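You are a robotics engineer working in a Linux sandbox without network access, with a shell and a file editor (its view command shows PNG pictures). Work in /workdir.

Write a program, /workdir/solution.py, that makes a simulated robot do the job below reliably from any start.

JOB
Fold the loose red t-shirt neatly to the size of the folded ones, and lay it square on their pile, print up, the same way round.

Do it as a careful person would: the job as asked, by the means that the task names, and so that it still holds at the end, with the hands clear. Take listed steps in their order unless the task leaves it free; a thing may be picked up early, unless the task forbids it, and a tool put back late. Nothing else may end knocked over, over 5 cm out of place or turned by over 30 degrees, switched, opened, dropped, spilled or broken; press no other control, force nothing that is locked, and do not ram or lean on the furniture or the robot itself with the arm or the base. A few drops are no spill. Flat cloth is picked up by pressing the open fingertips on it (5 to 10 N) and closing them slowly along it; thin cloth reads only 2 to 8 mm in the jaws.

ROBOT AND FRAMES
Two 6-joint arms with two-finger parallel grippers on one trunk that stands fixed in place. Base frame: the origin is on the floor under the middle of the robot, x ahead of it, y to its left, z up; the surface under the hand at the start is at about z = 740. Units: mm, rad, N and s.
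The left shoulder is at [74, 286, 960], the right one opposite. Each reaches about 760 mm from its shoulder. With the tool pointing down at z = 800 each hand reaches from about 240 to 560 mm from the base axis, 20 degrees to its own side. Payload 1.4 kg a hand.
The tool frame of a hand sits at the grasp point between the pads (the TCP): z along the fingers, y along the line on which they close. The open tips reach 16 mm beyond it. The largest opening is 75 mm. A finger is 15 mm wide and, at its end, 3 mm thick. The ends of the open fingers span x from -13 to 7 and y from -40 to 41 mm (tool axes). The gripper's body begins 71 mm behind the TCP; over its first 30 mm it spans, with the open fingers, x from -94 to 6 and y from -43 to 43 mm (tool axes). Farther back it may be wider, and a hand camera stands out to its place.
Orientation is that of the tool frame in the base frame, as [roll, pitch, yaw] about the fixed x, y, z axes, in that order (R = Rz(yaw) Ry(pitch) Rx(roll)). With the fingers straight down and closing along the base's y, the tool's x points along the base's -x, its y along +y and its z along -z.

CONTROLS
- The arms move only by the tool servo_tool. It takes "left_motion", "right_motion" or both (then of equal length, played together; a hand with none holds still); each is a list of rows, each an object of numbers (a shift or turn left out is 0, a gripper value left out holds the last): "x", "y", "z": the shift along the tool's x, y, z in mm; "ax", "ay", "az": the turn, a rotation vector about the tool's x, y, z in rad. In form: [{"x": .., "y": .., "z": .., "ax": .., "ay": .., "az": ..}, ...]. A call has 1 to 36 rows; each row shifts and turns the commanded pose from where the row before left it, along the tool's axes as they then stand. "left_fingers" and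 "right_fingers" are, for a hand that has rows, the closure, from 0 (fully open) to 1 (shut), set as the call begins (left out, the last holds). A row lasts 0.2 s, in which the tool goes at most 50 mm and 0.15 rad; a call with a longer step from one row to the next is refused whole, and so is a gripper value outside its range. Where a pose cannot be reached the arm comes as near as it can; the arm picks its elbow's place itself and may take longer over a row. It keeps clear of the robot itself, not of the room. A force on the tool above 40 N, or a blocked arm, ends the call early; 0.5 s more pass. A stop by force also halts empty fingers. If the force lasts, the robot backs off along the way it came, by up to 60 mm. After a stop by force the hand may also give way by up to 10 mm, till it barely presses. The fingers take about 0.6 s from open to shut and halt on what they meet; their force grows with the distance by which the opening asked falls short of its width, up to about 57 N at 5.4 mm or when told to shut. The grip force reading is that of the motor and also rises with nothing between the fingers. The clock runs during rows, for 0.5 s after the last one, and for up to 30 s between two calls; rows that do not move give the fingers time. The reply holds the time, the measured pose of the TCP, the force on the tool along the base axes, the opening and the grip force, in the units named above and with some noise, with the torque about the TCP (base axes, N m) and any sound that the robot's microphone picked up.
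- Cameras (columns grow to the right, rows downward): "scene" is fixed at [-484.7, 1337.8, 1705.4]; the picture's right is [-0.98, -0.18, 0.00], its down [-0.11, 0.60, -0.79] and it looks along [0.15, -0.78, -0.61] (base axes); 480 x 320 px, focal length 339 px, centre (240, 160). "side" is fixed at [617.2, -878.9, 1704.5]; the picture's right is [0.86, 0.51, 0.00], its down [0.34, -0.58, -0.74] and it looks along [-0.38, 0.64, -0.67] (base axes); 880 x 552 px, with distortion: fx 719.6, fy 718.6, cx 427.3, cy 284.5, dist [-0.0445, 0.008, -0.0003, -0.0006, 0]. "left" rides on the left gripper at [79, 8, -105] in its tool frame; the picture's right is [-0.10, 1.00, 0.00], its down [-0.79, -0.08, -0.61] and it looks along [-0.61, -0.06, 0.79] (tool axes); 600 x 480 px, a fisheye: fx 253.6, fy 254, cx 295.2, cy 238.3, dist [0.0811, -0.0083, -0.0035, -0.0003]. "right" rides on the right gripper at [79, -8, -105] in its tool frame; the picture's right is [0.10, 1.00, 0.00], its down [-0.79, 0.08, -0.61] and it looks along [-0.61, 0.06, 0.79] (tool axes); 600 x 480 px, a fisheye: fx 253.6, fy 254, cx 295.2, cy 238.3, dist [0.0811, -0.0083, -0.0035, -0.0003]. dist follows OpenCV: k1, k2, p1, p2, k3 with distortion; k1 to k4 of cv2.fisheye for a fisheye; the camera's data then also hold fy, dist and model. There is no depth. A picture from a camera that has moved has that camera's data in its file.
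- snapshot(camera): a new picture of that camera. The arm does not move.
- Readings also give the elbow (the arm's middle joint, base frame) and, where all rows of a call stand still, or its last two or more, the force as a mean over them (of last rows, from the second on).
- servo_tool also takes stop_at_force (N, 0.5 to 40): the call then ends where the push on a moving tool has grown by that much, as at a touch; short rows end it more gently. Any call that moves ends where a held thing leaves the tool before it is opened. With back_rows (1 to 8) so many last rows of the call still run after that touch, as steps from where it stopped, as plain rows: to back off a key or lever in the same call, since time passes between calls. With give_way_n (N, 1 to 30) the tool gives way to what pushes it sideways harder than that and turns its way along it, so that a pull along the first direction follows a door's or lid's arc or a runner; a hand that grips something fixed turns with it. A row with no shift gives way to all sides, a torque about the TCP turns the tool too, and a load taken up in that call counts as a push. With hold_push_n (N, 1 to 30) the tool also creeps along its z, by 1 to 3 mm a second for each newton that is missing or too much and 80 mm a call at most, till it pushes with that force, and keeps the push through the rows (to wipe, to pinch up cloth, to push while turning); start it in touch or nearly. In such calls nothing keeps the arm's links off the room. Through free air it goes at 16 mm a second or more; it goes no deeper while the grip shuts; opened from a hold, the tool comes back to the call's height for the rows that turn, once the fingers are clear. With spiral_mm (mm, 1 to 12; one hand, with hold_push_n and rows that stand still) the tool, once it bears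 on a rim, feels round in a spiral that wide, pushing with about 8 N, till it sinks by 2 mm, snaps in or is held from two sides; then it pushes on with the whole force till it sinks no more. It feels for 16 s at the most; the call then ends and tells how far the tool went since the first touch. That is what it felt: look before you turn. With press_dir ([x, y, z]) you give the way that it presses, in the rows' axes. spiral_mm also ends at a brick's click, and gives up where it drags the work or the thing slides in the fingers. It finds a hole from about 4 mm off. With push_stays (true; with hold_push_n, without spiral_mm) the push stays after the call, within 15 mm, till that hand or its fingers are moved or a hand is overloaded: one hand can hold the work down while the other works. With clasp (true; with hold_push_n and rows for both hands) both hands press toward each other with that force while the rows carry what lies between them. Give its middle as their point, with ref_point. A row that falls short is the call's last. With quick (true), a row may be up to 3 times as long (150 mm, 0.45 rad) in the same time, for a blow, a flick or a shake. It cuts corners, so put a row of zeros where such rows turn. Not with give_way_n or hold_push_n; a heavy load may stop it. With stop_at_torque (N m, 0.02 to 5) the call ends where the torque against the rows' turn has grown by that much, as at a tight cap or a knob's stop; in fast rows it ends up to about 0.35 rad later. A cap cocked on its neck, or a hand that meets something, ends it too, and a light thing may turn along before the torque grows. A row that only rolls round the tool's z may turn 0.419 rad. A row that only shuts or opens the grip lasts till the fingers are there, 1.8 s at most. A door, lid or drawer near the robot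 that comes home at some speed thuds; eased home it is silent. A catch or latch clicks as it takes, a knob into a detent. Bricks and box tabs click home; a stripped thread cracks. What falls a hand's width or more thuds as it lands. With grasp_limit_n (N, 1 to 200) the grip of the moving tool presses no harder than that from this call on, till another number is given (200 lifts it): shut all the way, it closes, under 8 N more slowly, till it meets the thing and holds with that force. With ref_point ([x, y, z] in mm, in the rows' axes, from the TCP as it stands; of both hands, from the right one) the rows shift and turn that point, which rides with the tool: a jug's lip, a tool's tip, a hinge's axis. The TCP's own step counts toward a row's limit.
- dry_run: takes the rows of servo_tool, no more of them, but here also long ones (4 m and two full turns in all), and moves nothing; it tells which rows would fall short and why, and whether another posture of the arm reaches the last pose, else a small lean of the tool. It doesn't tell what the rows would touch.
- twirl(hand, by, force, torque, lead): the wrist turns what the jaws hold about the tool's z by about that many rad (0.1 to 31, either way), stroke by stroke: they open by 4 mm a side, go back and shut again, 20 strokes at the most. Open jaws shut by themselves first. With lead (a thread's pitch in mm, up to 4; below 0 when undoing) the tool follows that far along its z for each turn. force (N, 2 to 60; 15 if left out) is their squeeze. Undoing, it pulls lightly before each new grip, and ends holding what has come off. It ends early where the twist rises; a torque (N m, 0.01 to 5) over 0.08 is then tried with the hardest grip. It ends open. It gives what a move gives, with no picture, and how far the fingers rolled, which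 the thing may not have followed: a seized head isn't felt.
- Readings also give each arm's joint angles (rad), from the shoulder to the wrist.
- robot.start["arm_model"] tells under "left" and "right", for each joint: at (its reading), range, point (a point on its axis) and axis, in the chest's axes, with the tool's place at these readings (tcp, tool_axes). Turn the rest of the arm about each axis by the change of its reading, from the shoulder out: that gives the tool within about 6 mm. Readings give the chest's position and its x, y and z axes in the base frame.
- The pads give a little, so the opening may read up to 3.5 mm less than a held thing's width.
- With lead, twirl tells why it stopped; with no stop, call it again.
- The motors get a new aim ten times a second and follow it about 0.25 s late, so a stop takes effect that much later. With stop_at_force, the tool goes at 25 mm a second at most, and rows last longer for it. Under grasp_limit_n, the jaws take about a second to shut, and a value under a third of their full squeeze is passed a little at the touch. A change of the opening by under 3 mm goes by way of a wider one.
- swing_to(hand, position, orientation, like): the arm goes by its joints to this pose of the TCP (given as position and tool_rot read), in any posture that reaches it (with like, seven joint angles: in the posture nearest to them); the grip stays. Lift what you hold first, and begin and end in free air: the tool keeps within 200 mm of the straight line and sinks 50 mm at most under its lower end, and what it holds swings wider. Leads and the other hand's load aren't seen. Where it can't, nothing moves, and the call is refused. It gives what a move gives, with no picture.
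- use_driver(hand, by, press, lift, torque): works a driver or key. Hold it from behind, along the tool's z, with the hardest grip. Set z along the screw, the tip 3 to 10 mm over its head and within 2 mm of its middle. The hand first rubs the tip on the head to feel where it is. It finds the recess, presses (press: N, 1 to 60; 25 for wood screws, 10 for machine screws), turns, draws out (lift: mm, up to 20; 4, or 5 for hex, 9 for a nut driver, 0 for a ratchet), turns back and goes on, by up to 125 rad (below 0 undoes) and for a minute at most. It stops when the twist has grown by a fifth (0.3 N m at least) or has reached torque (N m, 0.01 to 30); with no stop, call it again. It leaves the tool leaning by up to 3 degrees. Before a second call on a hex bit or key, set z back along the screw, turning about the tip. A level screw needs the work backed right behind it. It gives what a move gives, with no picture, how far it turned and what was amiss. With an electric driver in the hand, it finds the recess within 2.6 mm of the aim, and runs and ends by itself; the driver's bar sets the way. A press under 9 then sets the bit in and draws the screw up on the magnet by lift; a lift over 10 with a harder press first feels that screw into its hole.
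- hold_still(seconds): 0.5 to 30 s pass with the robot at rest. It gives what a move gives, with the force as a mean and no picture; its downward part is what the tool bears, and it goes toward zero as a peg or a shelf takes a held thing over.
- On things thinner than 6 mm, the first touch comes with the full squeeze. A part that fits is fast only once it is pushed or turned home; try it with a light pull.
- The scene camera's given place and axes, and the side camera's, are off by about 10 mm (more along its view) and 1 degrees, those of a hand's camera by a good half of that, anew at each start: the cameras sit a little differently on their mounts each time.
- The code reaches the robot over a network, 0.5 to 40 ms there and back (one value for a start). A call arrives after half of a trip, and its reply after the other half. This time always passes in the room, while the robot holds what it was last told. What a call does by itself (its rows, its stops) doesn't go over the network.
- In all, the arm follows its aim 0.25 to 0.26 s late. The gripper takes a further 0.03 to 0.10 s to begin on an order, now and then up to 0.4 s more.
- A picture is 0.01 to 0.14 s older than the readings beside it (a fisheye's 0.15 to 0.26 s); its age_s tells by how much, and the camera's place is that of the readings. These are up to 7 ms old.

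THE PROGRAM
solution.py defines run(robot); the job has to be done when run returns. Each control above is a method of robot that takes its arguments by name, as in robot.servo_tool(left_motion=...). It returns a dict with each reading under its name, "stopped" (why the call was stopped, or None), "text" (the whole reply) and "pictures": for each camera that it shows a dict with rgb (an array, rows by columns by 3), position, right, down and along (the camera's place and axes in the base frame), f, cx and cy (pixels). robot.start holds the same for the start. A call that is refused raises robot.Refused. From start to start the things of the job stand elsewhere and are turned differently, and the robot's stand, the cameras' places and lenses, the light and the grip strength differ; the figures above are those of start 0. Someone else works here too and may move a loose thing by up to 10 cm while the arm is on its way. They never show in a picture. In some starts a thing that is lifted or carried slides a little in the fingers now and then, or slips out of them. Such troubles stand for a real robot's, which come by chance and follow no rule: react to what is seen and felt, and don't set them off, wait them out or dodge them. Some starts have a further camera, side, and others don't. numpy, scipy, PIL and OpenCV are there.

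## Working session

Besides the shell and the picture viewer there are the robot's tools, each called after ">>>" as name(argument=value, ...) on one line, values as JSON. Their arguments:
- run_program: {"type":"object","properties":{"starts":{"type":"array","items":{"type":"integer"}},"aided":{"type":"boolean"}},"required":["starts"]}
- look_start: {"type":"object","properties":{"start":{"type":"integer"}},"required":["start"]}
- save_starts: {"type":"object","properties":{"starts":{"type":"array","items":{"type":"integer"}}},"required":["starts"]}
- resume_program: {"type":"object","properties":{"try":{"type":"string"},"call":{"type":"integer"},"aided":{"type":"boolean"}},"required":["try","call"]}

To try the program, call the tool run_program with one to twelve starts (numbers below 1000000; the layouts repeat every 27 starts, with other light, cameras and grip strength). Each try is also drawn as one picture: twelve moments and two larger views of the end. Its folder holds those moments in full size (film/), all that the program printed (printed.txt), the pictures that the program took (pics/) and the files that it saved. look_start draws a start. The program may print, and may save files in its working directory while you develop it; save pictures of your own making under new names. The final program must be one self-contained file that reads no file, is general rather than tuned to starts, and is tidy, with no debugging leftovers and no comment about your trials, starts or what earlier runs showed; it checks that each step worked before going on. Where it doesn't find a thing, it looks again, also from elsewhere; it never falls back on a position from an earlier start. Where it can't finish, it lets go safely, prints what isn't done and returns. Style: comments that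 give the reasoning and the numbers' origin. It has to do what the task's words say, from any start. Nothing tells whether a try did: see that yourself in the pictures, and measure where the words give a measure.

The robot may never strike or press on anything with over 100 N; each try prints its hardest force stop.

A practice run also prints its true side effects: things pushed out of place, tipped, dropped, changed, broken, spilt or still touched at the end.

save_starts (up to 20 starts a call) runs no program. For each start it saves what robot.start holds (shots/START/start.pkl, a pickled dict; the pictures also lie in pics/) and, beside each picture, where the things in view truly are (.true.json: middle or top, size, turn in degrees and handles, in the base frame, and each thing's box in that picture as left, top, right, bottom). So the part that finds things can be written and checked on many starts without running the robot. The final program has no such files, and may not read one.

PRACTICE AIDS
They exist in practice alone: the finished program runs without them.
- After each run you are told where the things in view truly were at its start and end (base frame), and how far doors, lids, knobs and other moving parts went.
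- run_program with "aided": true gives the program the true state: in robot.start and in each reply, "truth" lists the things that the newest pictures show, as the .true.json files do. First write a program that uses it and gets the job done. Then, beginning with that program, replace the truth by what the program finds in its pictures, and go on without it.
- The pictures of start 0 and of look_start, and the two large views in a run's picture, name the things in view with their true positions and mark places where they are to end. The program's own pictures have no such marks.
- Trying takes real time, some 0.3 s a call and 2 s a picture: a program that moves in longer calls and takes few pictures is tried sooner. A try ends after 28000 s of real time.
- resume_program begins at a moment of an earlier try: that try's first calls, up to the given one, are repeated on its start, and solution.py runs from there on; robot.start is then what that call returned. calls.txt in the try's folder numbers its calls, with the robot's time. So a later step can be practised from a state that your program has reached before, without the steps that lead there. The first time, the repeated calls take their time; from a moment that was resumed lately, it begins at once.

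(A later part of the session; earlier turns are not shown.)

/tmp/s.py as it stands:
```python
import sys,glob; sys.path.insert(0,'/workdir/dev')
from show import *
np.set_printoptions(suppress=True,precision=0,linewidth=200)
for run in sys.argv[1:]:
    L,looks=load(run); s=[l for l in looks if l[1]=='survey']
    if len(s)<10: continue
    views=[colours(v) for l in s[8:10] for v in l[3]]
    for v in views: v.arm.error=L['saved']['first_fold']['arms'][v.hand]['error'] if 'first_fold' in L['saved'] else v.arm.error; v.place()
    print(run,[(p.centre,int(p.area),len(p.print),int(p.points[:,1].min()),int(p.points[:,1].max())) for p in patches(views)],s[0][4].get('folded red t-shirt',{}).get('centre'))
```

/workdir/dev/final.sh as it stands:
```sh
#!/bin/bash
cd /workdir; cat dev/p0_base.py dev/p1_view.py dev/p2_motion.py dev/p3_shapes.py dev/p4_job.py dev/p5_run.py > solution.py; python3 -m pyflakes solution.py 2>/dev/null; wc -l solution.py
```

>>> run_program(starts=[108,109,111,112,113,115,116,117,118,120,122,133])

```text
start 108: the program ran to its end; ended at 228 s after 168 calls; force stops 0; side effects: none; picture: runs/068_start108/film.png
truly, at the start (base frame, mm): red t-shirt middle [416.0, -30.0, 744.0], its own corners (two of the hem, then the upper outer ends) [[177.0, 99.0, 756.0], [415.0, -132.0, 749.0], [579.0, -242.0, 743.0], [469.0, 28.0, 748.0]], the middle of its top edge [601.0, 24.0, 742.0], 82% lying open; folded red t-shirt middle [400.0, -462.0, 771.0], turned -73.0 degrees; red tape gun middle [356.0, 385.0, 769.0], turned 0.0 degrees; folded red t-shirt middle [409.0, -451.0, 750.0], turned -75.0 degrees
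truly, at the end (base frame, mm): red t-shirt middle [378.0, -459.0, 794.0], its own corners (two of the hem, then the upper outer ends) [[453.0, -418.0, 791.0], [467.0, -455.0, 787.0], [400.0, -393.0, 797.0], [407.0, -493.0, 791.0]], the middle of its top edge [486.0, -424.0, 784.0], 27% lying open; folded red t-shirt middle [400.0, -462.0, 771.0], turned -73.0 degrees; folded red t-shirt middle [409.0, -451.0, 750.0], turned -75.0 degrees; red tape gun middle [356.0, 385.0, 769.0], turned 0.0 degrees
truly, parts that move: brown carton right wall turns from 90 (shut) to 0 (open) degrees: 2 at the start, 2 to 2 on the way, 2 at the end; brown carton right bottom flap turns from 90 (shut) to 0 (open) degrees: -0 at the start, -0 to -0 on the way, -0 at the end; brown carton right top flap turns from 90 (shut) to 0 (open) degrees: -0 at the start, -0 to -0 on the way, -0 at the end; brown carton back wall turns from 90 (shut) to 0 (open) degrees: 178 at the start, 178 to 178 on the way, 178 at the end; brown carton back bottom flap turns from 90 (shut) to 0 (open) degrees: 0 at the start, 0 to 0 on the way, 0 at the end; brown carton back top flap turns from 90 (shut) to 0 (open) degrees: 0 at the start, 0 to 0 on the way, 0 at the end
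the shirt measures 225 x 191 mm on a pile of 224 x 191 mm, is turned by 1 degrees and reaches 9 mm beyond the pile

start 109: the program ran to its end; ended at 228 s after 163 calls; force stops 0; side effects: none; picture: runs/068_start109/film.png
truly, at the start (base frame, mm): red t-shirt middle [479.0, 29.0, 744.0], its own corners (two of the hem, then the upper outer ends) [[270.0, 201.0, 756.0], [459.0, -70.0, 750.0], [599.0, -211.0, 743.0], [543.0, 76.0, 749.0]], the middle of its top edge [672.0, 46.0, 742.0], 82% lying open; folded red t-shirt middle [442.0, -420.0, 771.0], turned -97.0 degrees; folded red t-shirt middle [452.0, -423.0, 750.0], turned -100.0 degrees; red tape gun middle [406.0, 435.0, 769.0], turned 0.0 degrees
truly, at the end (base frame, mm): red t-shirt middle [430.0, -418.0, 793.0], its own corners (two of the hem, then the upper outer ends) [[526.0, -404.0, 792.0], [513.0, -456.0, 790.0], [485.0, -376.0, 801.0], [412.0, -424.0, 788.0]], the middle of its top edge [536.0, -436.0, 787.0], 28% lying open; folded red t-shirt middle [442.0, -420.0, 771.0], turned -97.0 degrees; folded red t-shirt middle [452.0, -423.0, 750.0], turned -100.0 degrees; red tape gun middle [406.0, 435.0, 769.0], turned 0.0 degrees
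truly, parts that move: brown carton back bottom flap turns from 90 (shut) to 0 (open) degrees: 0 at the start, 0 to 0 on the way, 0 at the end; brown carton back wall turns from 90 (shut) to 0 (open) degrees: 178 at the start, 178 to 178 on the way, 178 at the end; brown carton right top flap turns from 90 (shut) to 0 (open) degrees: -0 at the start, -0 to -0 on the way, -0 at the end; brown carton back top flap turns from 90 (shut) to 0 (open) degrees: 0 at the start, 0 to 0 on the way, 0 at the end; brown carton right bottom flap turns from 90 (shut) to 0 (open) degrees: -0 at the start, -0 to -0 on the way, -0 at the end; brown carton right wall turns from 90 (shut) to 0 (open) degrees: 2 at the start, 2 to 2 on the way, 2 at the end
the shirt measures 222 x 200 mm on a pile of 224 x 191 mm, is turned by -2 degrees and reaches 8 mm beyond the pile

start 111: the program ran to its end; ended at 249 s after 182 calls; force stops 0; side effects: none; picture: runs/068_start111/film.png
truly, at the start (base frame, mm): red t-shirt middle [472.0, 84.0, 744.0], its own corners (two of the hem, then the upper outer ends) [[381.0, 339.0, 756.0], [404.0, 9.0, 749.0], [452.0, -183.0, 743.0], [552.0, 91.0, 749.0]], the middle of its top edge [647.0, 0.0, 742.0], 82% lying open; folded red t-shirt middle [434.0, -334.0, 771.0], turned -98.0 degrees; folded red t-shirt middle [444.0, -338.0, 750.0], turned -101.0 degrees; red tape gun middle [406.0, 485.0, 769.0], turned 0.0 degrees
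truly, at the end (base frame, mm): red t-shirt middle [425.0, -328.0, 794.0], its own corners (two of the hem, then the upper outer ends) [[511.0, -317.0, 792.0], [495.0, -371.0, 792.0], [477.0, -291.0, 806.0], [466.0, -367.0, 797.0]], the middle of its top edge [536.0, -341.0, 783.0], 28% lying open; folded red t-shirt middle [434.0, -334.0, 771.0], turned -98.0 degrees; folded red t-shirt middle [444.0, -338.0, 750.0], turned -101.0 degrees; red tape gun middle [406.0, 485.0, 769.0], turned 0.0 degrees
truly, parts that move: brown carton right bottom flap turns from 90 (shut) to 0 (open) degrees: -0 at the start, -0 to -0 on the way, -0 at the end; brown carton back bottom flap turns from 90 (shut) to 0 (open) degrees: 0 at the start, 0 to 0 on the way, 0 at the end; brown carton right top flap turns from 90 (shut) to 0 (open) degrees: -0 at the start, -0 to -0 on the way, -0 at the end; brown carton back wall turns from 90 (shut) to 0 (open) degrees: 178 at the start, 178 to 178 on the way, 178 at the end; brown carton right wall turns from 90 (shut) to 0 (open) degrees: 2 at the start, 2 to 2 on the way, 2 at the end
the shirt measures 222 x 200 mm on a pile of 221 x 188 mm, is turned by -3 degrees and reaches 16 mm beyond the pile

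start 112: the program ran to its end; ended at 222 s after 167 calls; force stops 0; side effects: none; picture: runs/068_start112/film.png
truly, at the start (base frame, mm): red t-shirt middle [462.0, 125.0, 744.0], its own corners (two of the hem, then the upper outer ends) [[320.0, 356.0, 756.0], [410.0, 38.0, 749.0], [497.0, -141.0, 743.0], [538.0, 148.0, 749.0]], the middle of its top edge [650.0, 78.0, 742.0], 82% lying open; folded red t-shirt middle [390.0, -307.0, 771.0], turned -80.0 degrees; folded red t-shirt middle [401.0, -295.0, 750.0], turned -83.0 degrees
truly, at the end (base frame, mm): red t-shirt middle [370.0, -308.0, 793.0], its own corners (two of the hem, then the upper outer ends) [[455.0, -269.0, 791.0], [469.0, -315.0, 796.0], [380.0, -239.0, 799.0], [409.0, -338.0, 790.0]], the middle of its top edge [477.0, -298.0, 786.0], 27% lying open; folded red t-shirt middle [390.0, -307.0, 771.0], turned -80.0 degrees; folded red t-shirt middle [401.0, -295.0, 750.0], turned -83.0 degrees; red tape gun middle [405.0, 535.0, 769.0], turned 0.0 degrees
the shirt measures 224 x 193 mm on a pile of 222 x 190 mm, is turned by -1 degrees and reaches 9 mm beyond the pile

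start 113: the program ran to its end; ended at 226 s after 166 calls; force stops 0; side effects: none; picture: runs/068_start113/film.png
truly, at the start (base frame, mm): red t-shirt middle [498.0, 49.0, 744.0], its own corners (two of the hem, then the upper outer ends) [[316.0, 250.0, 756.0], [464.0, -46.0, 750.0], [582.0, -206.0, 743.0], [569.0, 86.0, 749.0]], the middle of its top edge [692.0, 38.0, 742.0], 82% lying open; folded red t-shirt middle [459.0, -414.0, 771.0], turned -74.0 degrees; folded red t-shirt middle [468.0, -402.0, 750.0], turned -77.0 degrees; red tape gun middle [406.0, 435.0, 769.0], turned 0.0 degrees
truly, at the end (base frame, mm): red t-shirt middle [444.0, -418.0, 793.0], its own corners (two of the hem, then the upper outer ends) [[520.0, -363.0, 791.0], [527.0, -436.0, 795.0], [464.0, -357.0, 796.0], [493.0, -427.0, 786.0]], the middle of its top edge [550.0, -392.0, 783.0], 28% lying open; folded red t-shirt middle [457.0, -416.0, 771.0], turned -74.0 degrees; folded red t-shirt middle [468.0, -402.0, 750.0], turned -77.0 degrees; red tape gun middle [406.0, 435.0, 769.0], turned 0.0 degrees
truly, parts that move: brown carton back bottom flap turns from 90 (shut) to 0 (open) degrees: 0 at the start, 0 to 0 on the way, 0 at the end; brown carton back wall turns from 90 (shut) to 0 (open) degrees: 178 at the start, 178 to 178 on the way, 178 at the end; brown carton right top flap turns from 90 (shut) to 0 (open) degrees: -0 at the start, -0 to -0 on the way, -0 at the end; brown carton back top flap turns from 90 (shut) to 0 (open) degrees: 0 at the start, 0 to 0 on the way, 0 at the end; brown carton right bottom flap turns from 90 (shut) to 0 (open) degrees: -0 at the start, -0 to -0 on the way, -0 at the end; brown carton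 right wall turns from 90 (shut) to 0 (open) degrees: 2 at the start, 2 to 2 on the way, 2 at the end
the shirt measures 220 x 203 mm on a pile of 225 x 191 mm, is turned by 0 degrees and reaches 7 mm beyond the pile

start 115: the program ran to its end; ended at 221 s after 165 calls; force stops 0; side effects: none; picture: runs/068_start115/film.png
truly, at the start (base frame, mm): red t-shirt middle [378.0, -34.0, 744.0], its own corners (two of the hem, then the upper outer ends) [[235.0, 197.0, 756.0], [327.0, -121.0, 749.0], [416.0, -299.0, 743.0], [454.0, -9.0, 749.0]], the middle of its top edge [567.0, -78.0, 742.0], 81% lying open; red tape gun middle [356.0, 385.0, 769.0], turned 0.0 degrees; folded red t-shirt middle [399.0, -470.0, 771.0], turned -94.0 degrees; folded red t-shirt middle [409.0, -471.0, 750.0], turned -97.0 degrees
truly, at the end (base frame, mm): red t-shirt middle [390.0, -471.0, 794.0], its own corners (two of the hem, then the upper outer ends) [[472.0, -465.0, 793.0], [471.0, -496.0, 792.0], [442.0, -420.0, 801.0], [374.0, -470.0, 789.0]], the middle of its top edge [509.0, -475.0, 783.0], 28% lying open; folded red t-shirt middle [399.0, -470.0, 771.0], turned -94.0 degrees; folded red t-shirt middle [409.0, -471.0, 750.0], turned -97.0 degrees; red tape gun middle [356.0, 385.0, 769.0], turned 0.0 degrees
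truly, parts that move: brown carton right wall turns from 90 (shut) to 0 (open) degrees: 2 at the start, 2 to 2 on the way, 2 at the end; brown carton right bottom flap turns from 90 (shut) to 0 (open) degrees: -0 at the start, -0 to -0 on the way, -0 at the end; brown carton right top flap turns from 90 (shut) to 0 (open) degrees: -0 at the start, -0 to -0 on the way, -0 at the end; brown carton back wall turns from 90 (shut) to 0 (open) degrees: 178 at the start, 178 to 178 on the way, 178 at the end; brown carton back bottom flap turns from 90 (shut) to 0 (open) degrees: 0 at the start, 0 to 0 on the way, 0 at the end; brown carton back top flap turns from 90 (shut) to 0 (open) degrees: 0 at the start, 0 to 0 on the way, 0 at the end
the shirt measures 227 x 194 mm on a pile of 224 x 191 mm, is turned by -1 degrees and reaches 10 mm beyond the pile

start 116: the program ran to its end; ended at 226 s after 166 calls; force stops 0; side effects: none; picture: runs/068_start116/film.png
truly, at the start (base frame, mm): red t-shirt middle [431.0, 148.0, 744.0], its own corners (two of the hem, then the upper outer ends) [[246.0, 346.0, 755.0], [398.0, 52.0, 749.0], [518.0, -106.0, 743.0], [501.0, 186.0, 749.0]], the middle of its top edge [624.0, 140.0, 742.0], 82% lying open; folded red t-shirt middle [364.0, -327.0, 771.0], turned -91.0 degrees; folded red t-shirt middle [374.0, -325.0, 750.0], turned -94.0 degrees
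truly, at the end (base frame, mm): red t-shirt middle [352.0, -333.0, 794.0], its own corners (two of the hem, then the upper outer ends) [[447.0, -307.0, 792.0], [435.0, -371.0, 796.0], [405.0, -285.0, 799.0], [310.0, -327.0, 793.0]], the middle of its top edge [465.0, -339.0, 783.0], 27% lying open; folded red t-shirt middle [364.0, -327.0, 771.0], turned -91.0 degrees; folded red t-shirt middle [374.0, -325.0, 750.0], turned -94.0 degrees; red tape gun middle [406.0, 535.0, 769.0], turned 0.0 degrees
truly, parts that move: brown carton right bottom flap turns from 90 (shut) to 0 (open) degrees: -0 at the start, -0 to -0 on the way, -0 at the end; brown carton right wall turns from 90 (shut) to 0 (open) degrees: 2 at the start, 2 to 2 on the way, 2 at the end
the shirt measures 224 x 199 mm on a pile of 223 x 189 mm, is turned by -2 degrees and reaches 13 mm beyond the pile

start 117: the program ran to its end; ended at 223 s after 167 calls; force stops 0; side effects: none; picture: runs/068_start117/film.png
truly, at the start (base frame, mm): red t-shirt middle [398.0, 57.0, 744.0], its own corners (two of the hem, then the upper outer ends) [[195.0, 236.0, 756.0], [374.0, -41.0, 749.0], [510.0, -187.0, 743.0], [464.0, 102.0, 749.0]], the middle of its top edge [592.0, 68.0, 742.0], 82% lying open; folded red t-shirt middle [426.0, -397.0, 771.0], turned -85.0 degrees; folded red t-shirt middle [439.0, -389.0, 750.0], turned -88.0 degrees; red tape gun middle [356.0, 435.0, 769.0], turned 0.0 degrees
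truly, at the end (base frame, mm): red t-shirt middle [423.0, -398.0, 793.0], its own corners (two of the hem, then the upper outer ends) [[508.0, -361.0, 792.0], [507.0, -419.0, 795.0], [465.0, -347.0, 797.0], [466.0, -435.0, 796.0]], the middle of its top edge [535.0, -400.0, 783.0], 29% lying open; folded red t-shirt middle [426.0, -397.0, 771.0], turned -85.0 degrees; folded red t-shirt middle [439.0, -389.0, 750.0], turned -88.0 degrees; red tape gun middle [356.0, 435.0, 769.0], turned 0.0 degrees
truly, parts that move: brown carton back wall turns from 90 (shut) to 0 (open) degrees: 178 at the start, 178 to 178 on the way, 178 at the end; brown carton back top flap turns from 90 (shut) to 0 (open) degrees: 0 at the start, 0 to 0 on the way, 0 at the end; brown carton back bottom flap turns from 90 (shut) to 0 (open) degrees: 0 at the start, 0 to 0 on the way, 0 at the end; brown carton right wall turns from 90 (shut) to 0 (open) degrees: 2 at the start, 2 to 2 on the way, 2 at the end; brown carton right top flap turns from 90 (shut) to 0 (open) degrees: -0 at the start, -0 to -0 on the way, -0 at the end; brown carton right bottom flap turns from 90 (shut) to 0 (open) degrees: -0 at the start, -0 to -0 on the way, -0 at the end
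the shirt measures 224 x 198 mm on a pile of 222 x 190 mm, is turned by -4 degrees and reaches 12 mm beyond the pile

start 118: the program ran to its end; ended at 220 s after 164 calls; force stops 0; side effects: none; picture: runs/068_start118/film.png
truly, at the start (base frame, mm): red t-shirt middle [509.0, -50.0, 744.0], its own corners (two of the hem, then the upper outer ends) [[292.0, 113.0, 756.0], [492.0, -150.0, 750.0], [639.0, -284.0, 743.0], [571.0, 0.0, 749.0]], the middle of its top edge [701.0, -24.0, 742.0], 82% lying open; red tape gun middle [405.0, 385.0, 769.0], turned 0.0 degrees; folded red t-shirt middle [394.0, -467.0, 771.0], turned -80.0 degrees; folded red t-shirt middle [405.0, -455.0, 750.0], turned -82.0 degrees
truly, at the end (base frame, mm): red t-shirt middle [383.0, -462.0, 793.0], its own corners (two of the hem, then the upper outer ends) [[458.0, -429.0, 792.0], [456.0, -462.0, 789.0], [424.0, -399.0, 797.0], [439.0, -496.0, 791.0]], the middle of its top edge [493.0, -428.0, 783.0], 27% lying open; folded red t-shirt middle [392.0, -468.0, 771.0], turned -80.0 degrees; folded red t-shirt middle [403.0, -456.0, 750.0], turned -83.0 degrees; red tape gun middle [405.0, 385.0, 769.0], turned 0.0 degrees
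truly, parts that move: brown carton right bottom flap turns from 90 (shut) to 0 (open) degrees: -0 at the start, -0 to -0 on the way, -0 at the end; brown carton right wall turns from 90 (shut) to 0 (open) degrees: 2 at the start, 2 to 2 on the way, 2 at the end; brown carton back bottom flap turns from 90 (shut) to 0 (open) degrees: 0 at the start, 0 to 0 on the way, 0 at the end; brown carton back wall turns from 90 (shut) to 0 (open) degrees: 178 at the start, 178 to 178 on the way, 178 at the end; brown carton right top flap turns from 90 (shut) to 0 (open) degrees: -0 at the start, -0 to -0 on the way, -0 at the end; brown carton back top flap turns from 90 (shut) to 0 (open) degrees: 0 at the start, 0 to 0 on the way, 0 at the end
the shirt measures 233 x 197 mm on a pile of 228 x 195 mm, is turned by 0 degrees and reaches 10 mm beyond the pile

start 120: the program ran to its end; ended at 223 s after 169 calls; force stops 0; side effects: none; picture: runs/068_start120/film.png
truly, at the start (base frame, mm): red t-shirt middle [433.0, -52.0, 744.0], its own corners (two of the hem, then the upper outer ends) [[328.0, 199.0, 756.0], [368.0, -129.0, 749.0], [427.0, -319.0, 743.0], [511.0, -40.0, 749.0]], the middle of its top edge [611.0, -126.0, 742.0], 81% lying open; folded red t-shirt middle [317.0, -488.0, 771.0], turned -91.0 degrees; folded red t-shirt middle [327.0, -486.0, 750.0], turned -93.0 degrees; red tape gun middle [356.0, 335.0, 769.0], turned 0.0 degrees
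truly, at the end (base frame, mm): red t-shirt middle [308.0, -494.0, 792.0], its own corners (two of the hem, then the upper outer ends) [[396.0, -472.0, 791.0], [389.0, -527.0, 791.0], [353.0, -444.0, 798.0], [321.0, -514.0, 786.0]], the middle of its top edge [424.0, -503.0, 783.0], 29% lying open; folded red t-shirt middle [316.0, -488.0, 771.0], turned -91.0 degrees; folded red t-shirt middle [327.0, -486.0, 750.0], turned -93.0 degrees; red tape gun middle [356.0, 335.0, 769.0], turned 0.0 degrees; brown carton right top flap middle [414.0, 515.0, 744.0], turned to -0.0 degrees (shut 90.0, open 0.0); brown carton right bottom flap middle [260.0, 515.0, 744.0], turned to -0.0 degrees (shut 90.0, open 0.0); brown carton back wall middle [337.0, 550.0, 751.0], turned to 178.0 degrees (shut 90.0, open 0.0); brown carton back top flap middle [418.0, 550.0, 751.0], turned to 0.0 degrees (shut 90.0, open 0.0)
truly, parts that move: brown carton right wall turns from 90 (shut) to 0 (open) degrees: 2 at the start, 2 to 2 on the way, 2 at the end; brown carton right bottom flap turns from 90 (shut) to 0 (open) degrees: -0 at the start, -0 to -0 on the way, -0 at the end; brown carton back wall turns from 90 (shut) to 0 (open) degrees: 178 at the start, 178 to 178 on the way, 178 at the end; brown carton back bottom flap turns from 90 (shut) to 0 (open) degrees: 0 at the start, 0 to 0 on the way, 0 at the end; brown carton back top flap turns from 90 (shut) to 0 (open) degrees: 0 at the start, 0 to 0 on the way, 0 at the end; brown carton right top flap turns from 90 (shut) to 0 (open) degrees: -0 at the start, -0 to -0 on the way, -0 at the end
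the shirt measures 224 x 206 mm on a pile of 224 x 189 mm, is turned by -3 degrees and reaches 17 mm beyond the pile

start 122: the program ran to its end; ended at 243 s after 180 calls; force stops 0; side effects: none; picture: runs/068_start122/film.png
truly, at the start (base frame, mm): red t-shirt middle [446.0, 40.0, 744.0], its own corners (two of the hem, then the upper outer ends) [[207.0, 169.0, 756.0], [444.0, -61.0, 749.0], [609.0, -173.0, 743.0], [500.0, 98.0, 749.0]], the middle of its top edge [632.0, 94.0, 742.0], 82% lying open; folded red t-shirt middle [396.0, -399.0, 771.0], turned -95.0 degrees; folded red t-shirt middle [406.0, -401.0, 750.0], turned -97.0 degrees; red tape gun middle [356.0, 435.0, 769.0], turned 0.0 degrees
truly, at the end (base frame, mm): red t-shirt middle [396.0, -396.0, 793.0], its own corners (two of the hem, then the upper outer ends) [[493.0, -366.0, 791.0], [471.0, -436.0, 790.0], [450.0, -352.0, 799.0], [431.0, -434.0, 791.0]], the middle of its top edge [508.0, -409.0, 782.0], 28% lying open; folded red t-shirt middle [396.0, -399.0, 771.0], turned -95.0 degrees; folded red t-shirt middle [406.0, -401.0, 750.0], turned -97.0 degrees; red tape gun middle [356.0, 435.0, 769.0], turned 0.0 degrees
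truly, parts that move: brown carton right bottom flap turns from 90 (shut) to 0 (open) degrees: -0 at the start, -0 to -0 on the way, -0 at the end; brown carton right top flap turns from 90 (shut) to 0 (open) degrees: -0 at the start, -0 to -0 on the way, -0 at the end; brown carton back wall turns from 90 (shut) to 0 (open) degrees: 178 at the start, 178 to 178 on the way, 178 at the end; brown carton back bottom flap turns from 90 (shut) to 0 (open) degrees: 0 at the start, 0 to 0 on the way, 0 at the end; brown carton back top flap turns from 90 (shut) to 0 (open) degrees: 0 at the start, 0 to 0 on the way, 0 at the end; brown carton right wall turns from 90 (shut) to 0 (open) degrees: 2 at the start, 2 to 2 on the way, 2 at the end
the shirt measures 229 x 199 mm on a pile of 224 x 191 mm, is turned by -4 degrees and reaches 13 mm beyond the pile

start 133: the program ran to its end; ended at 259 s after 189 calls; force stops 0; side effects: none; picture: runs/068_start133/film.png
truly, at the start (base frame, mm): red t-shirt middle [502.0, 81.0, 744.0], its own corners (two of the hem, then the upper outer ends) [[304.0, 266.0, 756.0], [475.0, -17.0, 750.0], [606.0, -166.0, 743.0], [569.0, 124.0, 749.0]], the middle of its top edge [696.0, 86.0, 742.0], 82% lying open; folded red t-shirt middle [441.0, -385.0, 771.0], turned -90.0 degrees; folded red t-shirt middle [451.0, -382.0, 750.0], turned -92.0 degrees; red tape gun middle [456.0, 485.0, 769.0], turned 0.0 degrees
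truly, at the end (base frame, mm): red t-shirt middle [421.0, -388.0, 794.0], its own corners (two of the hem, then the upper outer ends) [[524.0, -348.0, 789.0], [486.0, -424.0, 787.0], [495.0, -370.0, 788.0], [357.0, -406.0, 798.0]], the middle of its top edge [535.0, -349.0, 788.0], 27% lying open; folded red t-shirt middle [441.0, -385.0, 771.0], turned -90.0 degrees; folded red t-shirt middle [451.0, -382.0, 750.0], turned -92.0 degrees; red tape gun middle [456.0, 485.0, 769.0], turned 0.0 degrees
truly, parts that move: brown carton right bottom flap turns from 90 (shut) to 0 (open) degrees: -0 at the start, -0 to -0 on the way, -0 at the end; brown carton back bottom flap turns from 90 (shut) to 0 (open) degrees: 0 at the start, 0 to 0 on the way, 0 at the end; brown carton right wall turns from 90 (shut) to 0 (open) degrees: 2 at the start, 2 to 2 on the way, 2 at the end
the shirt measures 219 x 205 mm on a pile of 221 x 191 mm, is turned by -1 degrees and reaches 13 mm beyond the pile
```

```bash
cd /workdir; bash dev/final.sh; grep -c TROUBLE runs/068_*/trace.txt; grep -h "TROUBLE\|TUG" runs/068_*/trace.txt | cut -c1-200; cat dev/upics.py | head -30; python3 dev/upics.py $(ls runs | grep ^068_)
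```

```text
1305 solution.py
runs/068_start108/trace.txt:0
runs/068_start109/trace.txt:0
runs/068_start111/trace.txt:0
runs/068_start112/trace.txt:0
runs/068_start113/trace.txt:0
runs/068_start115/trace.txt:0
runs/068_start116/trace.txt:0
runs/068_start117/trace.txt:0
runs/068_start118/trace.txt:0
runs/068_start120/trace.txt:0
runs/068_start122/trace.txt:0
runs/068_start133/trace.txt:2
    TUG [-2. -7.] -4.5 w198
    TUG [  6. -16.] -2.4 w203
    TROUBLE a move was cut short: out of reach
    TROUBLE a move was cut short: out of reach
# upics.py runs... : last look from above in an unaided run, rectified with the camera's given place
import sys,glob,json; sys.path.insert(0,'/workdir/dev')
from show import *
def pic(f):
    c=json.load(open(f[:-4]+'.json')); v=View.__new__(View); v.lens=c; v.rgb=cv2.imread(f); v.position=np.array(c['position']); v.axes=np.array([c[k] for k in('right','down','along')]).T; return v
if __name__=='__main__':
    ims=[]; n=260; k=1.2
    for run in sys.argv[1:]:
        fs=sorted(glob.glob(f'/workdir/runs/{run}/pics/*_right.png'))[-2:]; v=pic(fs[0])
        b,g,r=cv2.split(v.rgb.astype(np.float32)); m=((r-g)/(r+g+14)>.2).astype(np.uint8); m[330:]=0
        _,lab,st,ce=cv2.connectedComponentsWithStats(m); i=1+np.argmax(st[1:,4]); c=v.ground(v.rays(ce[i][None]),55)[0]
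        f=Frame(c,0); g=(n/2-np.arange(n))*k; U,V=np.meshgrid(g,g,indexing='ij'); pts=np.dstack([f(U,V),np.full((n,n),795)])
        im=cv2.remap(v.rgb,v.project(pts).astype(np.float32),None,cv2.INTER_CUBIC); cv2.putText(im,run[:3]+'/'+run[9:],(4,12),0,0.4,(255,255,255),1); ims.append(im)
    sheet(ims,4,'/workdir/view/a.png')
```

View /workdir/view/a.png

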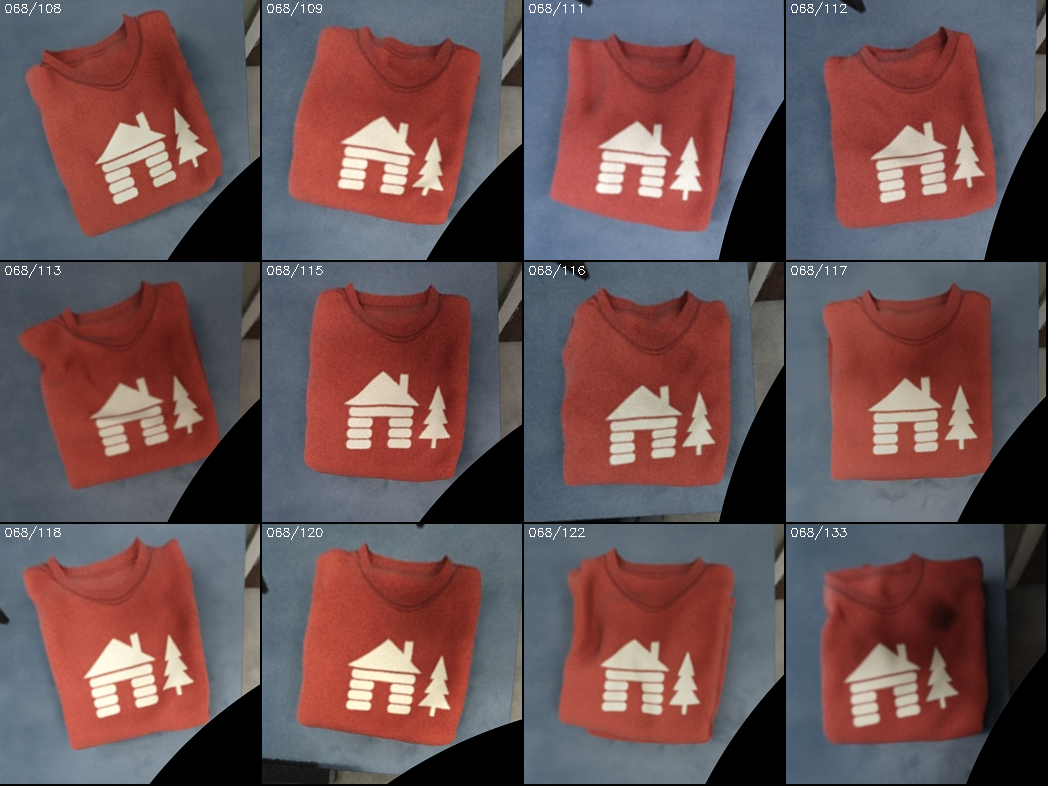

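```bash
cd /workdir; sed -n '/== first_fold/,/== put_on_pile/p' runs/068_start133/trace.txt | cut -c1-250
```

```text
== first_fold after call 41
  -- bring_near after call 41
    find_shirt@bring_near  [691.  84.] -0.3 567.0
    fit_shirt@bring_near  [693.  84.] -1.7 609.0
 42 t= 46.8 r= 113 bring_near.slide.approach.travel | l n10 [418 214  79] off[-5 -1  4] F[-3  0  0] g16.2 | r n10 [611 -52  81] off[ 1 -4  6] F[-3 -3 -2] g16.4 
    drift@approach [422.2 214.7] [1.4 1.7]
    drift@approach [609.4 -48.1] [-1.1  3.2]
 45 t= 49.0 r= 118 bring_near.slide.touch.travel | l n5 [426 214  25] off[3 0 8] F[0 0 0] g16.2 | r n5 [611 -48  17] off[1 0 0] F[-4 -2  0] g16.4 
 46 t= 50.0 r= 121 bring_near.slide.touch.settle | l n2 [423 214  14] off[ 4 -1  6] F[0 0 1] g16.2 | r n2 [610 -48  16] off[2 0 2] F[2 0 1] g16.4 
 47 t= 52.2 r= 140 bring_near.slide.touch.stay.stay | l n8 [423 214   0] off[ 4 -1 -7] F[0 0 4] g16.2 | r n8 [625 -41   9] off[16  6 -5] F[ 0 -1  2] g16.4 
 48 t= 53.4 r= 160 bring_near.slide.wipe | l n3 [447 212   1] off[-7  2 -7] F[-3  2  3] g16.2 | r n3 [601 -71   6] off[24 19 -8] F[1 0 4] g16.4 
 49 t= 55.2 r= 190 bring_near.slide.wipe | l n5 [527 189   2] off[-3  4 -6] F[-3  0  2] g16.2 | r n5 [ 556 -137    3] off[ 22  16 -11] F[2 1 3] g16.4 
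 50 t= 56.8 r= 218 bring_near.slide.wipe | l n5 [610 140   7] off[ 3  6 -1] F[-1  0  7] g16.1 | r n5 [ 509 -169    3] off[ 25  16 -11] F[3 0 4] g16.3 
 51 t= 57.9 r= 233 bring_near.slide.lift_off | l n2 [601 142  11] off[ -6   8 -21] F[-3  2 -1] g16.2 | r n2 [ 489 -177   15] off[  7   8 -13] F[1 1 0] g16.4 
 52 t= 60.3 r= 240 bring_near.slide.see.look_from.travel | l n9 [385 213 306] off[ 6 -7  7] F[-1 -1  0] g16.2 | r n9 [ 385 -219  299] off[ 5  2 -1] F[0 0 0] g16.4 
    fit_shirt@bring_near  [ 663. -155.] -56.1 621.0
  -- take_shoulder after call 54
    fit_shirt@take_shoulder  [ 658. -154.] -55.3 420.0
 55 t= 63.4 r= 247 take_shoulder.pinch.approach.travel | r n9 [ 568 -183   87] off[ 6 -2 13] F[-3 -1  0] g30.4 
    drift@approach [ 561.6 -181.1] [1.3 2.8]
 57 t= 64.9 r= 251 take_shoulder.pinch.pinch.touch.travel | r n2 [ 571 -179   29] off[ 8 -1 12] F[ 3  1 -1] g30.4 
 58 t= 66.0 r= 254 take_shoulder.pinch.pinch.touch.settle | r n3 [ 558 -180    6] off[ 3 -3  2] F[2 1 0] g30.4 
 59 t= 66.9 r= 261 take_shoulder.pinch.pinch.touch.settle | r n2 [ 564 -179   16] off[ 5 -3  6] F[-2 -1  0] g30.4 
 60 t= 69.1 r= 268 take_shoulder.pinch.pinch.touch.stay.stay | r n8 [ 568 -176    3] off[ 8 -1 -7] F[0 0 1] g30.4 
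 61 t= 71.7 r= 303 take_shoulder.pinch.pinch.stay.stay | r n1 [ 571 -177    2] off[11 -1 -8] F[-1  1  7] g3.5 
 62 t= 72.4 r= 313 take_shoulder.pinch.pinch.lift_off | r n1 [ 568 -178    4] off[  7  -2 -10] F[4 2 1] g3.5 
  -- open_hem after call 62
 63 t= 73.8 r= 333 open_hem | r n4 [ 557 -176   27] off[-5  3 -1] F[-3 -1  0] g3.4 
 64 t= 76.4 r= 363 open_hem.touch.travel | l n10 [484 -51  33] off[ 8 -4 16] F[-1  1  0] g30.2 
 65 t= 77.5 r= 379 open_hem.touch.settle | l n3 [477 -48  10] off[ 7 -4  9] F[ 4 -3  1] g30.2 
 66 t= 78.2 r= 388 open_hem.touch.settle | l n1 [477 -48  10] off[ 7 -5  6] F[2 0 0] g30.2 
 67 t= 80.4 r= 413 open_hem.touch.stay.stay | l n8 [482 -54   8] off[ 13 -11   4] F[-2  2  1] g30.2 
 68 t= 82.4 r= 441 open_hem.wipe | l n7 [404  36   4] off[ 22 -25   1] F[-1  2  4] g30.2  left hand out of reach, approached as far as the arm can: row 7 (row 7: joint 4 at its end (1 is at the shoulder); short by 5.0 mm and 0.017 rad)
    TROUBLE a move was cut short: out of reach
 69 t= 83.4 r= 450 open_hem.lift_off | l n2 [397  46  24] off[ -7  10 -11] F[ 2 -2 -2] g30.2 
 70 t= 84.4 r= 461 open_hem | l n5 [412  59  84] off[ -36  -50 -146] F[-1  0  0] g30.2 | r n5 [ 556 -178   14] off[-6 -4  1] F[2 1 0] g3.4  left hand out of reach, approached as far as the arm can: row 2 (row 2: joint 4 at its end (1 is at the should
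    TROUBLE a move was cut short: out of reach
 71 t= 85.1 r= 471 let_go.stay.stay | l n1 [412  59  84] off[0 0 0] F[-1  0 -1] g30.2 
 72 t= 85.8 r= 481 let_go | r n1 [ 555 -178   14] off[-1  0  0] F[1 0 0] g3.4 
 73 t= 86.8 r= 487 let_go.stay.stay | r n1 [ 556 -178   14] off[0 0 0] F[ 1 -1  0] g30.4 
 74 t= 87.9 r= 489 let_go | l n3 [413 129 133] off[1 1 3] F[ 3 -1  0] g30.2 
 75 t= 89.4 r= 491 let_go | r n4 [ 555 -247  128] off[-1  1 -2] F[-3  1 -1] g30.4 
 76 t= 91.8 r= 494 see.look_from.travel | l n9 [383 224 305] off[3 4 5] F[2 0 1] g30.2 | r n9 [ 386 -215  304] off[5 5 3] F[1 0 1] g30.4 
  -- bring_near after call 78
    find_shirt@bring_near  [ 622. -164.] 300.9 600.0
    fit_shirt@bring_near  [ 653. -156.] 301.7 360.0
  -- take_shoulder after call 78
    fit_shirt@take_shoulder  [ 626. -163.] 300.5 375.0
 79 t= 94.8 r= 501 take_shoulder.pinch.approach.travel | r n9 [ 527 -182   86] off[-1  0 11] F[-3 -1  0] g30.4 
    drift@approach [ 527.6 -182.1] [2.6 1.9]
 81 t= 96.3 r= 505 take_shoulder.pinch.pinch.touch.travel | r n2 [ 538 -178   31] off[ 7  2 14] F[-1  0  0] g30.4 
 82 t= 97.5 r= 511 take_shoulder.pinch.pinch.touch.settle | r n3 [ 530 -180   14] off[ 6  2 12] F[1 1 1] g30.4 
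 83 t= 99.6 r= 527 take_shoulder.pinch.pinch.touch.stay.stay | r n8 [ 531 -179    3] off[7 2 1] F[-2  0  4] g30.4 
 84 t=102.2 r= 557 take_shoulder.pinch.pinch.stay.stay | r n1 [ 538 -178    3] off[13  4  1] F[-2  0  5] g2.3 
 85 t=103.0 r= 566 take_shoulder.pinch.pinch.lift_off | r n1 [ 533 -180    4] off[  9   2 -11] F[1 0 2] g2.3 
  -- open_hem after call 85
 86 t=104.5 r= 581 open_hem | r n4 [ 527 -179   29] off[-4  1  1] F[2 1 0] g2.3 
 87 t=106.9 r= 604 open_hem.touch.travel | l n9 [436 -25  34] off[ 7  0 17] F[0 0 1] g30.2 
 88 t=108.0 r= 614 open_hem.touch.settle | l n3 [427 -23  14] off[ 5  2 14] F[ 1  0 -1] g30.2 
 89 t=110.2 r= 631 open_hem.touch.stay.stay | l n8 [428 -24   6] off[6 1 6] F[-2  2  2] g30.2 
 90 t=112.1 r= 654 open_hem.wipe | l n6 [378  54   5] off[ 13 -12   5] F[ 2 -2  3] g30.2 
 91 t=114.1 r= 680 open_hem.wipe | l n7 [320 154   3] off[ 19 -18   4] F[ 3 -4  3] g30.2 
 92 t=115.0 r= 692 open_hem.lift_off | l n2 [306 168  40] off[ 6 -6  6] F[ 1  1 -1] g30.2 
 93 t=116.8 r= 712 open_hem | l n6 [424 109 228] off[-5  2 -2] F[-3  1 -2] g30.2 | r n6 [ 523 -181    7] off[-7 -1 -6] F[2 1 0] g2.3 
    fit_shirt@open_hem  [ 662. -129.] 305.1 474.0
  -- take_hem after call 94
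    straight_edge@take_hem  [339. 158.] 485.2
    straight_edge@take_hem  [333.  33.] 217.5
 95 t=118.6 r= 738 take_hem.pinch.approach.travel | l n4 [341 128  78] off[3 4 3] F[0 0 0] g46.2 
    drift@approach [337.4 124.6] [-1.2 -0.9]
 97 t=120.1 r= 760 take_hem.pinch.pinch.touch.travel | l n2 [340 126  25] off[4 2 8] F[0 1 1] g46.2 
 98 t=121.0 r= 781 take_hem.pinch.pinch.touch.settle | l n2 [339 125  14] off[6 3 6] F[1 1 1] g46.2 
 99 t=123.2 r= 812 take_hem.pinch.pinch.touch.stay.stay | l n8 [338 125   2] off[ 5  3 -5] F[0 1 6] g46.2 
100 t=127.0 r= 859 take_hem.pinch.pinch.stay.stay | l n1 [336 123   1] off[ 3  1 -6] F[-2  1  8] g3.4 
101 t=127.8 r= 868 take_hem.pinch.pinch.lift_off | l n1 [331 126   4] off[-1  4 -9] F[0 0 0] g3.4 
  -- turn_over after call 101
102 t=128.8 r= 878 turn_over | l n2 [335 126  55] off[ 1 -1 -5] F[ 0 -1 -1] g3.4 | r n2 [ 520 -183   50] off[-13   0 -11] F[ 0  0 -1] g2.2 
103 t=132.4 r= 913 turn_over | l n15 [264 186 367] off[ 1  2 -5] F[0 1 0] g3.4 | r n15 [ 253 -180  365] off[-10   4  -7] F[1 0 1] g2.2 
104 t=136.6 r=1000 turn_over | l n18 [652 180  29] off[ 3 -4 15] F[0 0 1] g3.4 | r n18 [ 636 -180   16] off[-12   5   2] F[-2 -1  0] g2.2 
105 t=137.8 r=1024 turn_over.settle | l n3 [653 181  13] off[ 7 -6 17] F[ 2 -1  1] g3.4 | r n3 [ 650 -183   14] off[-9  5  7] F[-3  0  1] g2.2 
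106 t=138.5 r=1038 turn_over.settle | l n1 [653 181   9] off[11 -9 17] F[ 2 -2  4] g3.4 | r n1 [ 652 -183   14] off[-5  6 11] F[1 2 2] g2.2 
107 t=139.2 r=1057 turn_over.settle | l n1 [652 182   9] off[ 14 -11  17] F[ 2 -2  3] g3.2 | r n1 [ 653 -184    8] off[-1  7 10] F[1 1 2] g2.2 
108 t=140.2 r=1075 turn_over.stay.stay | l n1 [657 183  12] off[ 19 -10  21] F[ 3 -2  2] g26.2 | r n1 [ 660 -185   12] off[ 6  6 14] F[2 2 3] g26.2 
109 t=142.8 r=1100 turn_over.see.look_from.travel | l n10 [385 224 300] off[5 4 0] F[1 0 1] g26.2 | r n10 [ 374 -216  291] off[-6  4 -9] F[0 0 0] g26.2 
    fit_shirt@turn_over  [ 552. -204.] -97.5 801.0
    side picture, call 112
    {'level': 5.5, 'shirt': ([552.0, -204.0], -97.5), 'flap': 104.1, 'pile': ([438.0, -387.0], 0.7), 'size': [213.1, 180.9], 'free': [-293.0, 427.0], 'front': 248.0, 'back': 846.0}
== second_fold after call 112
    fit_shirt@second_fold  [ 552. -204.] -97.5 801.0
    straight_edge@second_fold  [676.  -3.] -2.3
    fit_shirt@second_fold  [ 543. -205.] -95.9 264.0
    fit_shirt@second_fold  [ 543. -215.] -100.5 279.0
    fit_shirt@second_fold  [ 550. -201.] -98.0 336.0
113 t=145.6 r=1110 second_fold.pinch.approach.travel | l n7 [442 222  84] off[5 0 9] F[0 0 1] g32.2 | r n7 [302 -82  70] off[-6 -3 -5] F[0 0 0] g32.2 
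    drift@approach [308.6 -79.1] [-2.   3.5]
    drift@approach [436.3 222.2] [-0.5 -1.5]
116 t=147.2 r=1119 second_fold.pinch.pinch.touch.travel | l n2 [443 220  23] off[ 6 -1  6] F[ 1 -1  1] g32.2 | r n2 [304 -73  15] off[-3  3 -2] F[ 1 -1  1] g32.2 
117 t=148.2 r=1131 second_fold.pinch.pinch.touch.settle | l n2 [438 220  16] off[ 8 -1  6] F[1 0 2] g32.2 | r n2 [303 -74  14] off[-6  4 -2] F[ 0  0 -1] g32.2 
118 t=148.9 r=1140 second_fold.pinch.pinch.touch.settle | l n1 [436 221  14] off[ 8 -1  6] F[1 1 0] g32.2 | r n1 [305 -75  14] off[-7  4 -2] F[-1  1  0] g32.2 
119 t=151.1 r=1168 second_fold.pinch.pinch.touch.stay.stay | l n8 [438 221  -1] off[ 9 -1 -8] F[-1  0  5] g32.2 | r n8 [306 -74   4] off[ -6   5 -12] F[-2  0  6] g32.2 
120 t=153.9 r=1213 second_fold.pinch.pinch.stay.stay | l n1 [444 220   0] off[16 -1 -8] F[-1  0  6] g2.2 | r n1 [313 -74   4] off[  0   5 -12] F[-1  0  7] g1.8 
121 t=154.7 r=1229 second_fold.pinch.pinch.lift_off | l n1 [435 223   3] off[ 7  1 -8] F[ 0 -1  0] g2.3 | r n1 [306 -79   9] off[-6  1 -8] F[ 0  0 -2] g1.7 
122 t=158.3 r=1316 second_fold | l n15 [534 216  27] off[-4 -1  7] F[-2  1  0] g2.2 | r n15 [625 -82  41] off[-2  6 20] F[1 0 1] g1.6 
123 t=159.4 r=1336 second_fold.settle | l n3 [538 217  21] off[-3 -1  7] F[-1  0  0] g2.2 | r n3 [629 -90  21] off[ 0  3 18] F[0 0 0] g1.6 
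124 t=160.3 r=1352 second_fold.stay.stay | l n1 [540 217  21] off[-1 -1  7] F[0 0 0] g26.2 | r n1 [630 -90  20] off[ 1  3 17] F[1 1 1] g25.6 
125 t=161.5 r=1369 second_fold | l n2 [561 215  22] off[-2 -2  7] F[-5  1  1] g26.2 | r n2 [647 -93  17] off[-4  1 12] F[-2 -1  0] g25.6 
126 t=164.1 r=1380 second_fold.see.look_from.travel | l n10 [376 221 298] off[-4  1 -2] F[ 0 -1  0] g26.2 | r n10 [ 379 -215  299] off[-1  5 -1] F[ 0  0 -1] g25.6 
    rectangle@second_fold  [569.  12.] -91.5 [440.  191.8]
    side picture, call 129
    {'level': 12.0, 'shirt': ([552.0, -204.0], -97.5), 'strip': ([569.0, 12.0], -91.5), 'flap': 104.1, 'pile': ([438.0, -387.0], 0.7), 'size': [213.1, 180.9], 'free': [-293.0, 427.0], 'front': 248.0, 'back': 846.0}
== cross_fold after call 129
    rectangle@turn_strip  [569.  12.] -91.5 [440.  191.8]
130 t=167.5 r=1389 cross_fold.turn_strip.slide.approach.travel | l n8 [518 143  81] off[-5  1  6] F[-2  1 -1] g16.4 | r n8 [ 561 -168   86] off[-3 -2 10] F[-2 -1 -1] g15.8 
    drift@approach [522.4 142.8] [-0.2 -5.4]
    drift@approach [ 564.4 -166.4] [-1.   1.9]
133 t=169.1 r=1395 cross_fold.turn_strip.slide.touch.travel | l n2 [519 143  31] off[-4  1  7] F[-1  1  0] g16.4 | r n2 [ 559 -167   33] off[-6 -1 10] F[-3  0 -1] g15.8 
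134 t=170.1 r=1397 cross_fold.turn_strip.slide.touch.settle | l n2 [523 142  20] off[-3 -1  6] F[-3  1  0] g16.4 | r n2 [ 566 -165   24] off[-4  0 11] F[-5 -1  0] g15.8 
135 t=172.3 r=1424 cross_fold.turn_strip.slide.touch.stay.stay | l n8 [524 142   4] off[ -2   0 -10] F[0 1 3] g16.4 | r n8 [ 569 -165    4] off[-1  1 -9] F[-3 -2  1] g15.8 
136 t=173.8 r=1456 cross_fold.turn_strip.slide.wipe | l n4 [537 145   4] off[-11  -4 -10] F[-1  0  6] g16.3 | r n4 [ 514 -159    3] off[ 19   0 -10] F[4 0 5] g15.7 
137 t=176.1 r=1506 cross_fold.turn_strip.slide.wipe | l n8 [601 131   9] off[ 0  0 -5] F[ 3 -1  4] g16.4 | r n8 [ 387 -107    4] off[ 21   2 -10] F[4 1 7] g15.8 
138 t=178.0 r=1548 cross_fold.turn_strip.slide.wipe | l n7 [622  53  12] off[ 9  3 -3] F[1 0 4] g16.3 | r n7 [296   0   6] off[12  1 -8] F[ 0 -2  3] g15.8 
139 t=179.0 r=1569 cross_fold.turn_strip.slide.lift_off | l n2 [610  56  15] off[ -3   6 -22] F[ 1  0 -1] g16.4 | r n2 [284  -8  22] off[ 1 -5 -8] F[ 0 -1  0] g15.8 
140 t=181.8 r=1581 cross_fold.turn_strip.slide.see.look_from.travel | l n11 [383 218 300] off[ 3 -2  0] F[-1  0 -1] g16.4 | r n11 [ 376 -209  306] off[-4 11  6] F[-1  0 -1] g15.8 
    rectangle@turn_strip  [487.   7.] 182.5 [437.1 193.7]
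143 t=184.4 r=1589 cross_fold.take_corner.pinch.approach.travel | l n7 [285  72  93] off[ 2 -5 18] F[-1  0  1] g45.4 
    drift@approach [282.4  76.6] [-3.1 -5.3]
145 t=185.9 r=1594 cross_fold.take_corner.pinch.pinch.touch.travel | l n2 [279  63  35] off[ 0 -8 15] F[0 1 1] g45.4 
146 t=187.1 r=1602 cross_fold.take_corner.pinch.pinch.touch.settle | l n3 [279  70  19] off[ 0 -8 14] F[ 0 -1  0] g45.4 
147 t=189.2 r=1632 cross_fold.take_corner.pinch.pinch.touch.stay.stay | l n8 [281  70   3] off[ 2 -8 -2] F[-2 -1  7] g45.4 
148 t=192.8 r=1694 cross_fold.take_corner.pinch.pinch.stay.stay | l n1 [292  68   3] off[ 12 -10  -3] F[-1  0  8] g2.6 
149 t=193.6 r=1708 cross_fold.take_corner.pinch.pinch.lift_off | l n1 [285  76   8] off[ 5 -3 -6] F[ 0 -1 -1] g2.6 
150 t=195.3 r=1738 cross_fold | l n6 [285  74  17] off[ 2 -3  1] F[1 0 0] g2.6 
151 t=197.3 r=1765 cross_fold.take_corner.pinch.approach.travel | r n7 [297 -68  86] off[ 3 13 11] F[0 0 1] g44.8 
    drift@approach [293.5 -81.2] [-9.3 13.2]
153 t=198.7 r=1792 cross_fold.take_corner.pinch.pinch.touch.travel | r n2 [294 -56  32] off[ 1 12 12] F[0 1 0] g44.8 
154 t=199.9 r=1810 cross_fold.take_corner.pinch.pinch.touch.settle | r n3 [291 -65  18] off[ 0 12 10] F[0 0 1] g44.8 
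155 t=202.0 r=1849 cross_fold.take_corner.pinch.pinch.touch.stay.stay | r n8 [292 -65   7] off[ 1 12  0] F[-2 -2  9] g44.8 
156 t=204.7 r=1897 cross_fold.take_corner.pinch.pinch.stay.stay | r n1 [300 -61   7] off[ 8 16 -1] F[-2 -2  7] g4.6 
157 t=205.5 r=1913 cross_fold.take_corner.pinch.pinch.lift_off | r n1 [294 -67  15] off[ 3 10 -4] F[ 0  2 -1] g4.4 
158 t=206.7 r=1936 cross_fold | l n3 [283  76  36] off[-4 -3 -4] F[0 0 0] g2.5 | r n3 [298 -76  40] off[-1  6  0] F[ 0  2 -1] g4.4 
159 t=209.5 r=2006 cross_fold | l n11 [603  90  68] off[-8 -7  6] F[-4  0  1] g2.5 | r n11 [600 -57  74] off[-9  8 12] F[-2  1  1] g4.4 
160 t=211.4 r=2045 cross_fold | l n6 [674  94  34] off[ -6 -14  10] F[-4 -1  2] g2.5 | r n6 [670 -57  33] off[-5 13 15] F[-4  1  2] g4.4 
161 t=217.3 r=2132 cross_fold.stay.stay | l n1 [677 100  35] off[-3 -8 11] F[-1  0  0] g26.5 | r n1 [669 -53  34] off[-6 16 16] F[-2  0  0] g26.4 
162 t=218.5 r=2147 cross_fold | l n3 [706 104  20] off[-5 -5 10] F[-4  0  0] g26.5 | r n3 [702 -66  17] off[-4  2 13] F[-4 -1  1] g26.4 
163 t=221.3 r=2170 cross_fold.see.look_from.travel | l n11 [380 217 293] off[ 0 -3 -7] F[0 0 0] g26.5 | r n11 [ 373 -213  298] off[-7  7 -2] F[ 0  0 -1] g26.4 
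    packet_in@cross_fold  [612.  11.] 8.0 [225.4 209.5]
    side picture, call 166
    {'level': 20.0, 'shirt': ([552.0, -204.0], -97.5), 'strip': ([487.0, 7.0], 182.5), 'flap': 104.1, 'width': 193.7, 'pile': ([438.0, -387.0], 0.7), 'size': [213.1, 180.9], 'free': [-293.0, 427.0], 'front': 248.0, 'back': 846.0}
== put_on_pile after call 166
```

```bash
cd /workdir; BOX=130,800,-340,400 python3 dev/show.py a 4 1.6 'first_fold|second_fold|cross_fold' 068_start133
```

```text
(no output)
```

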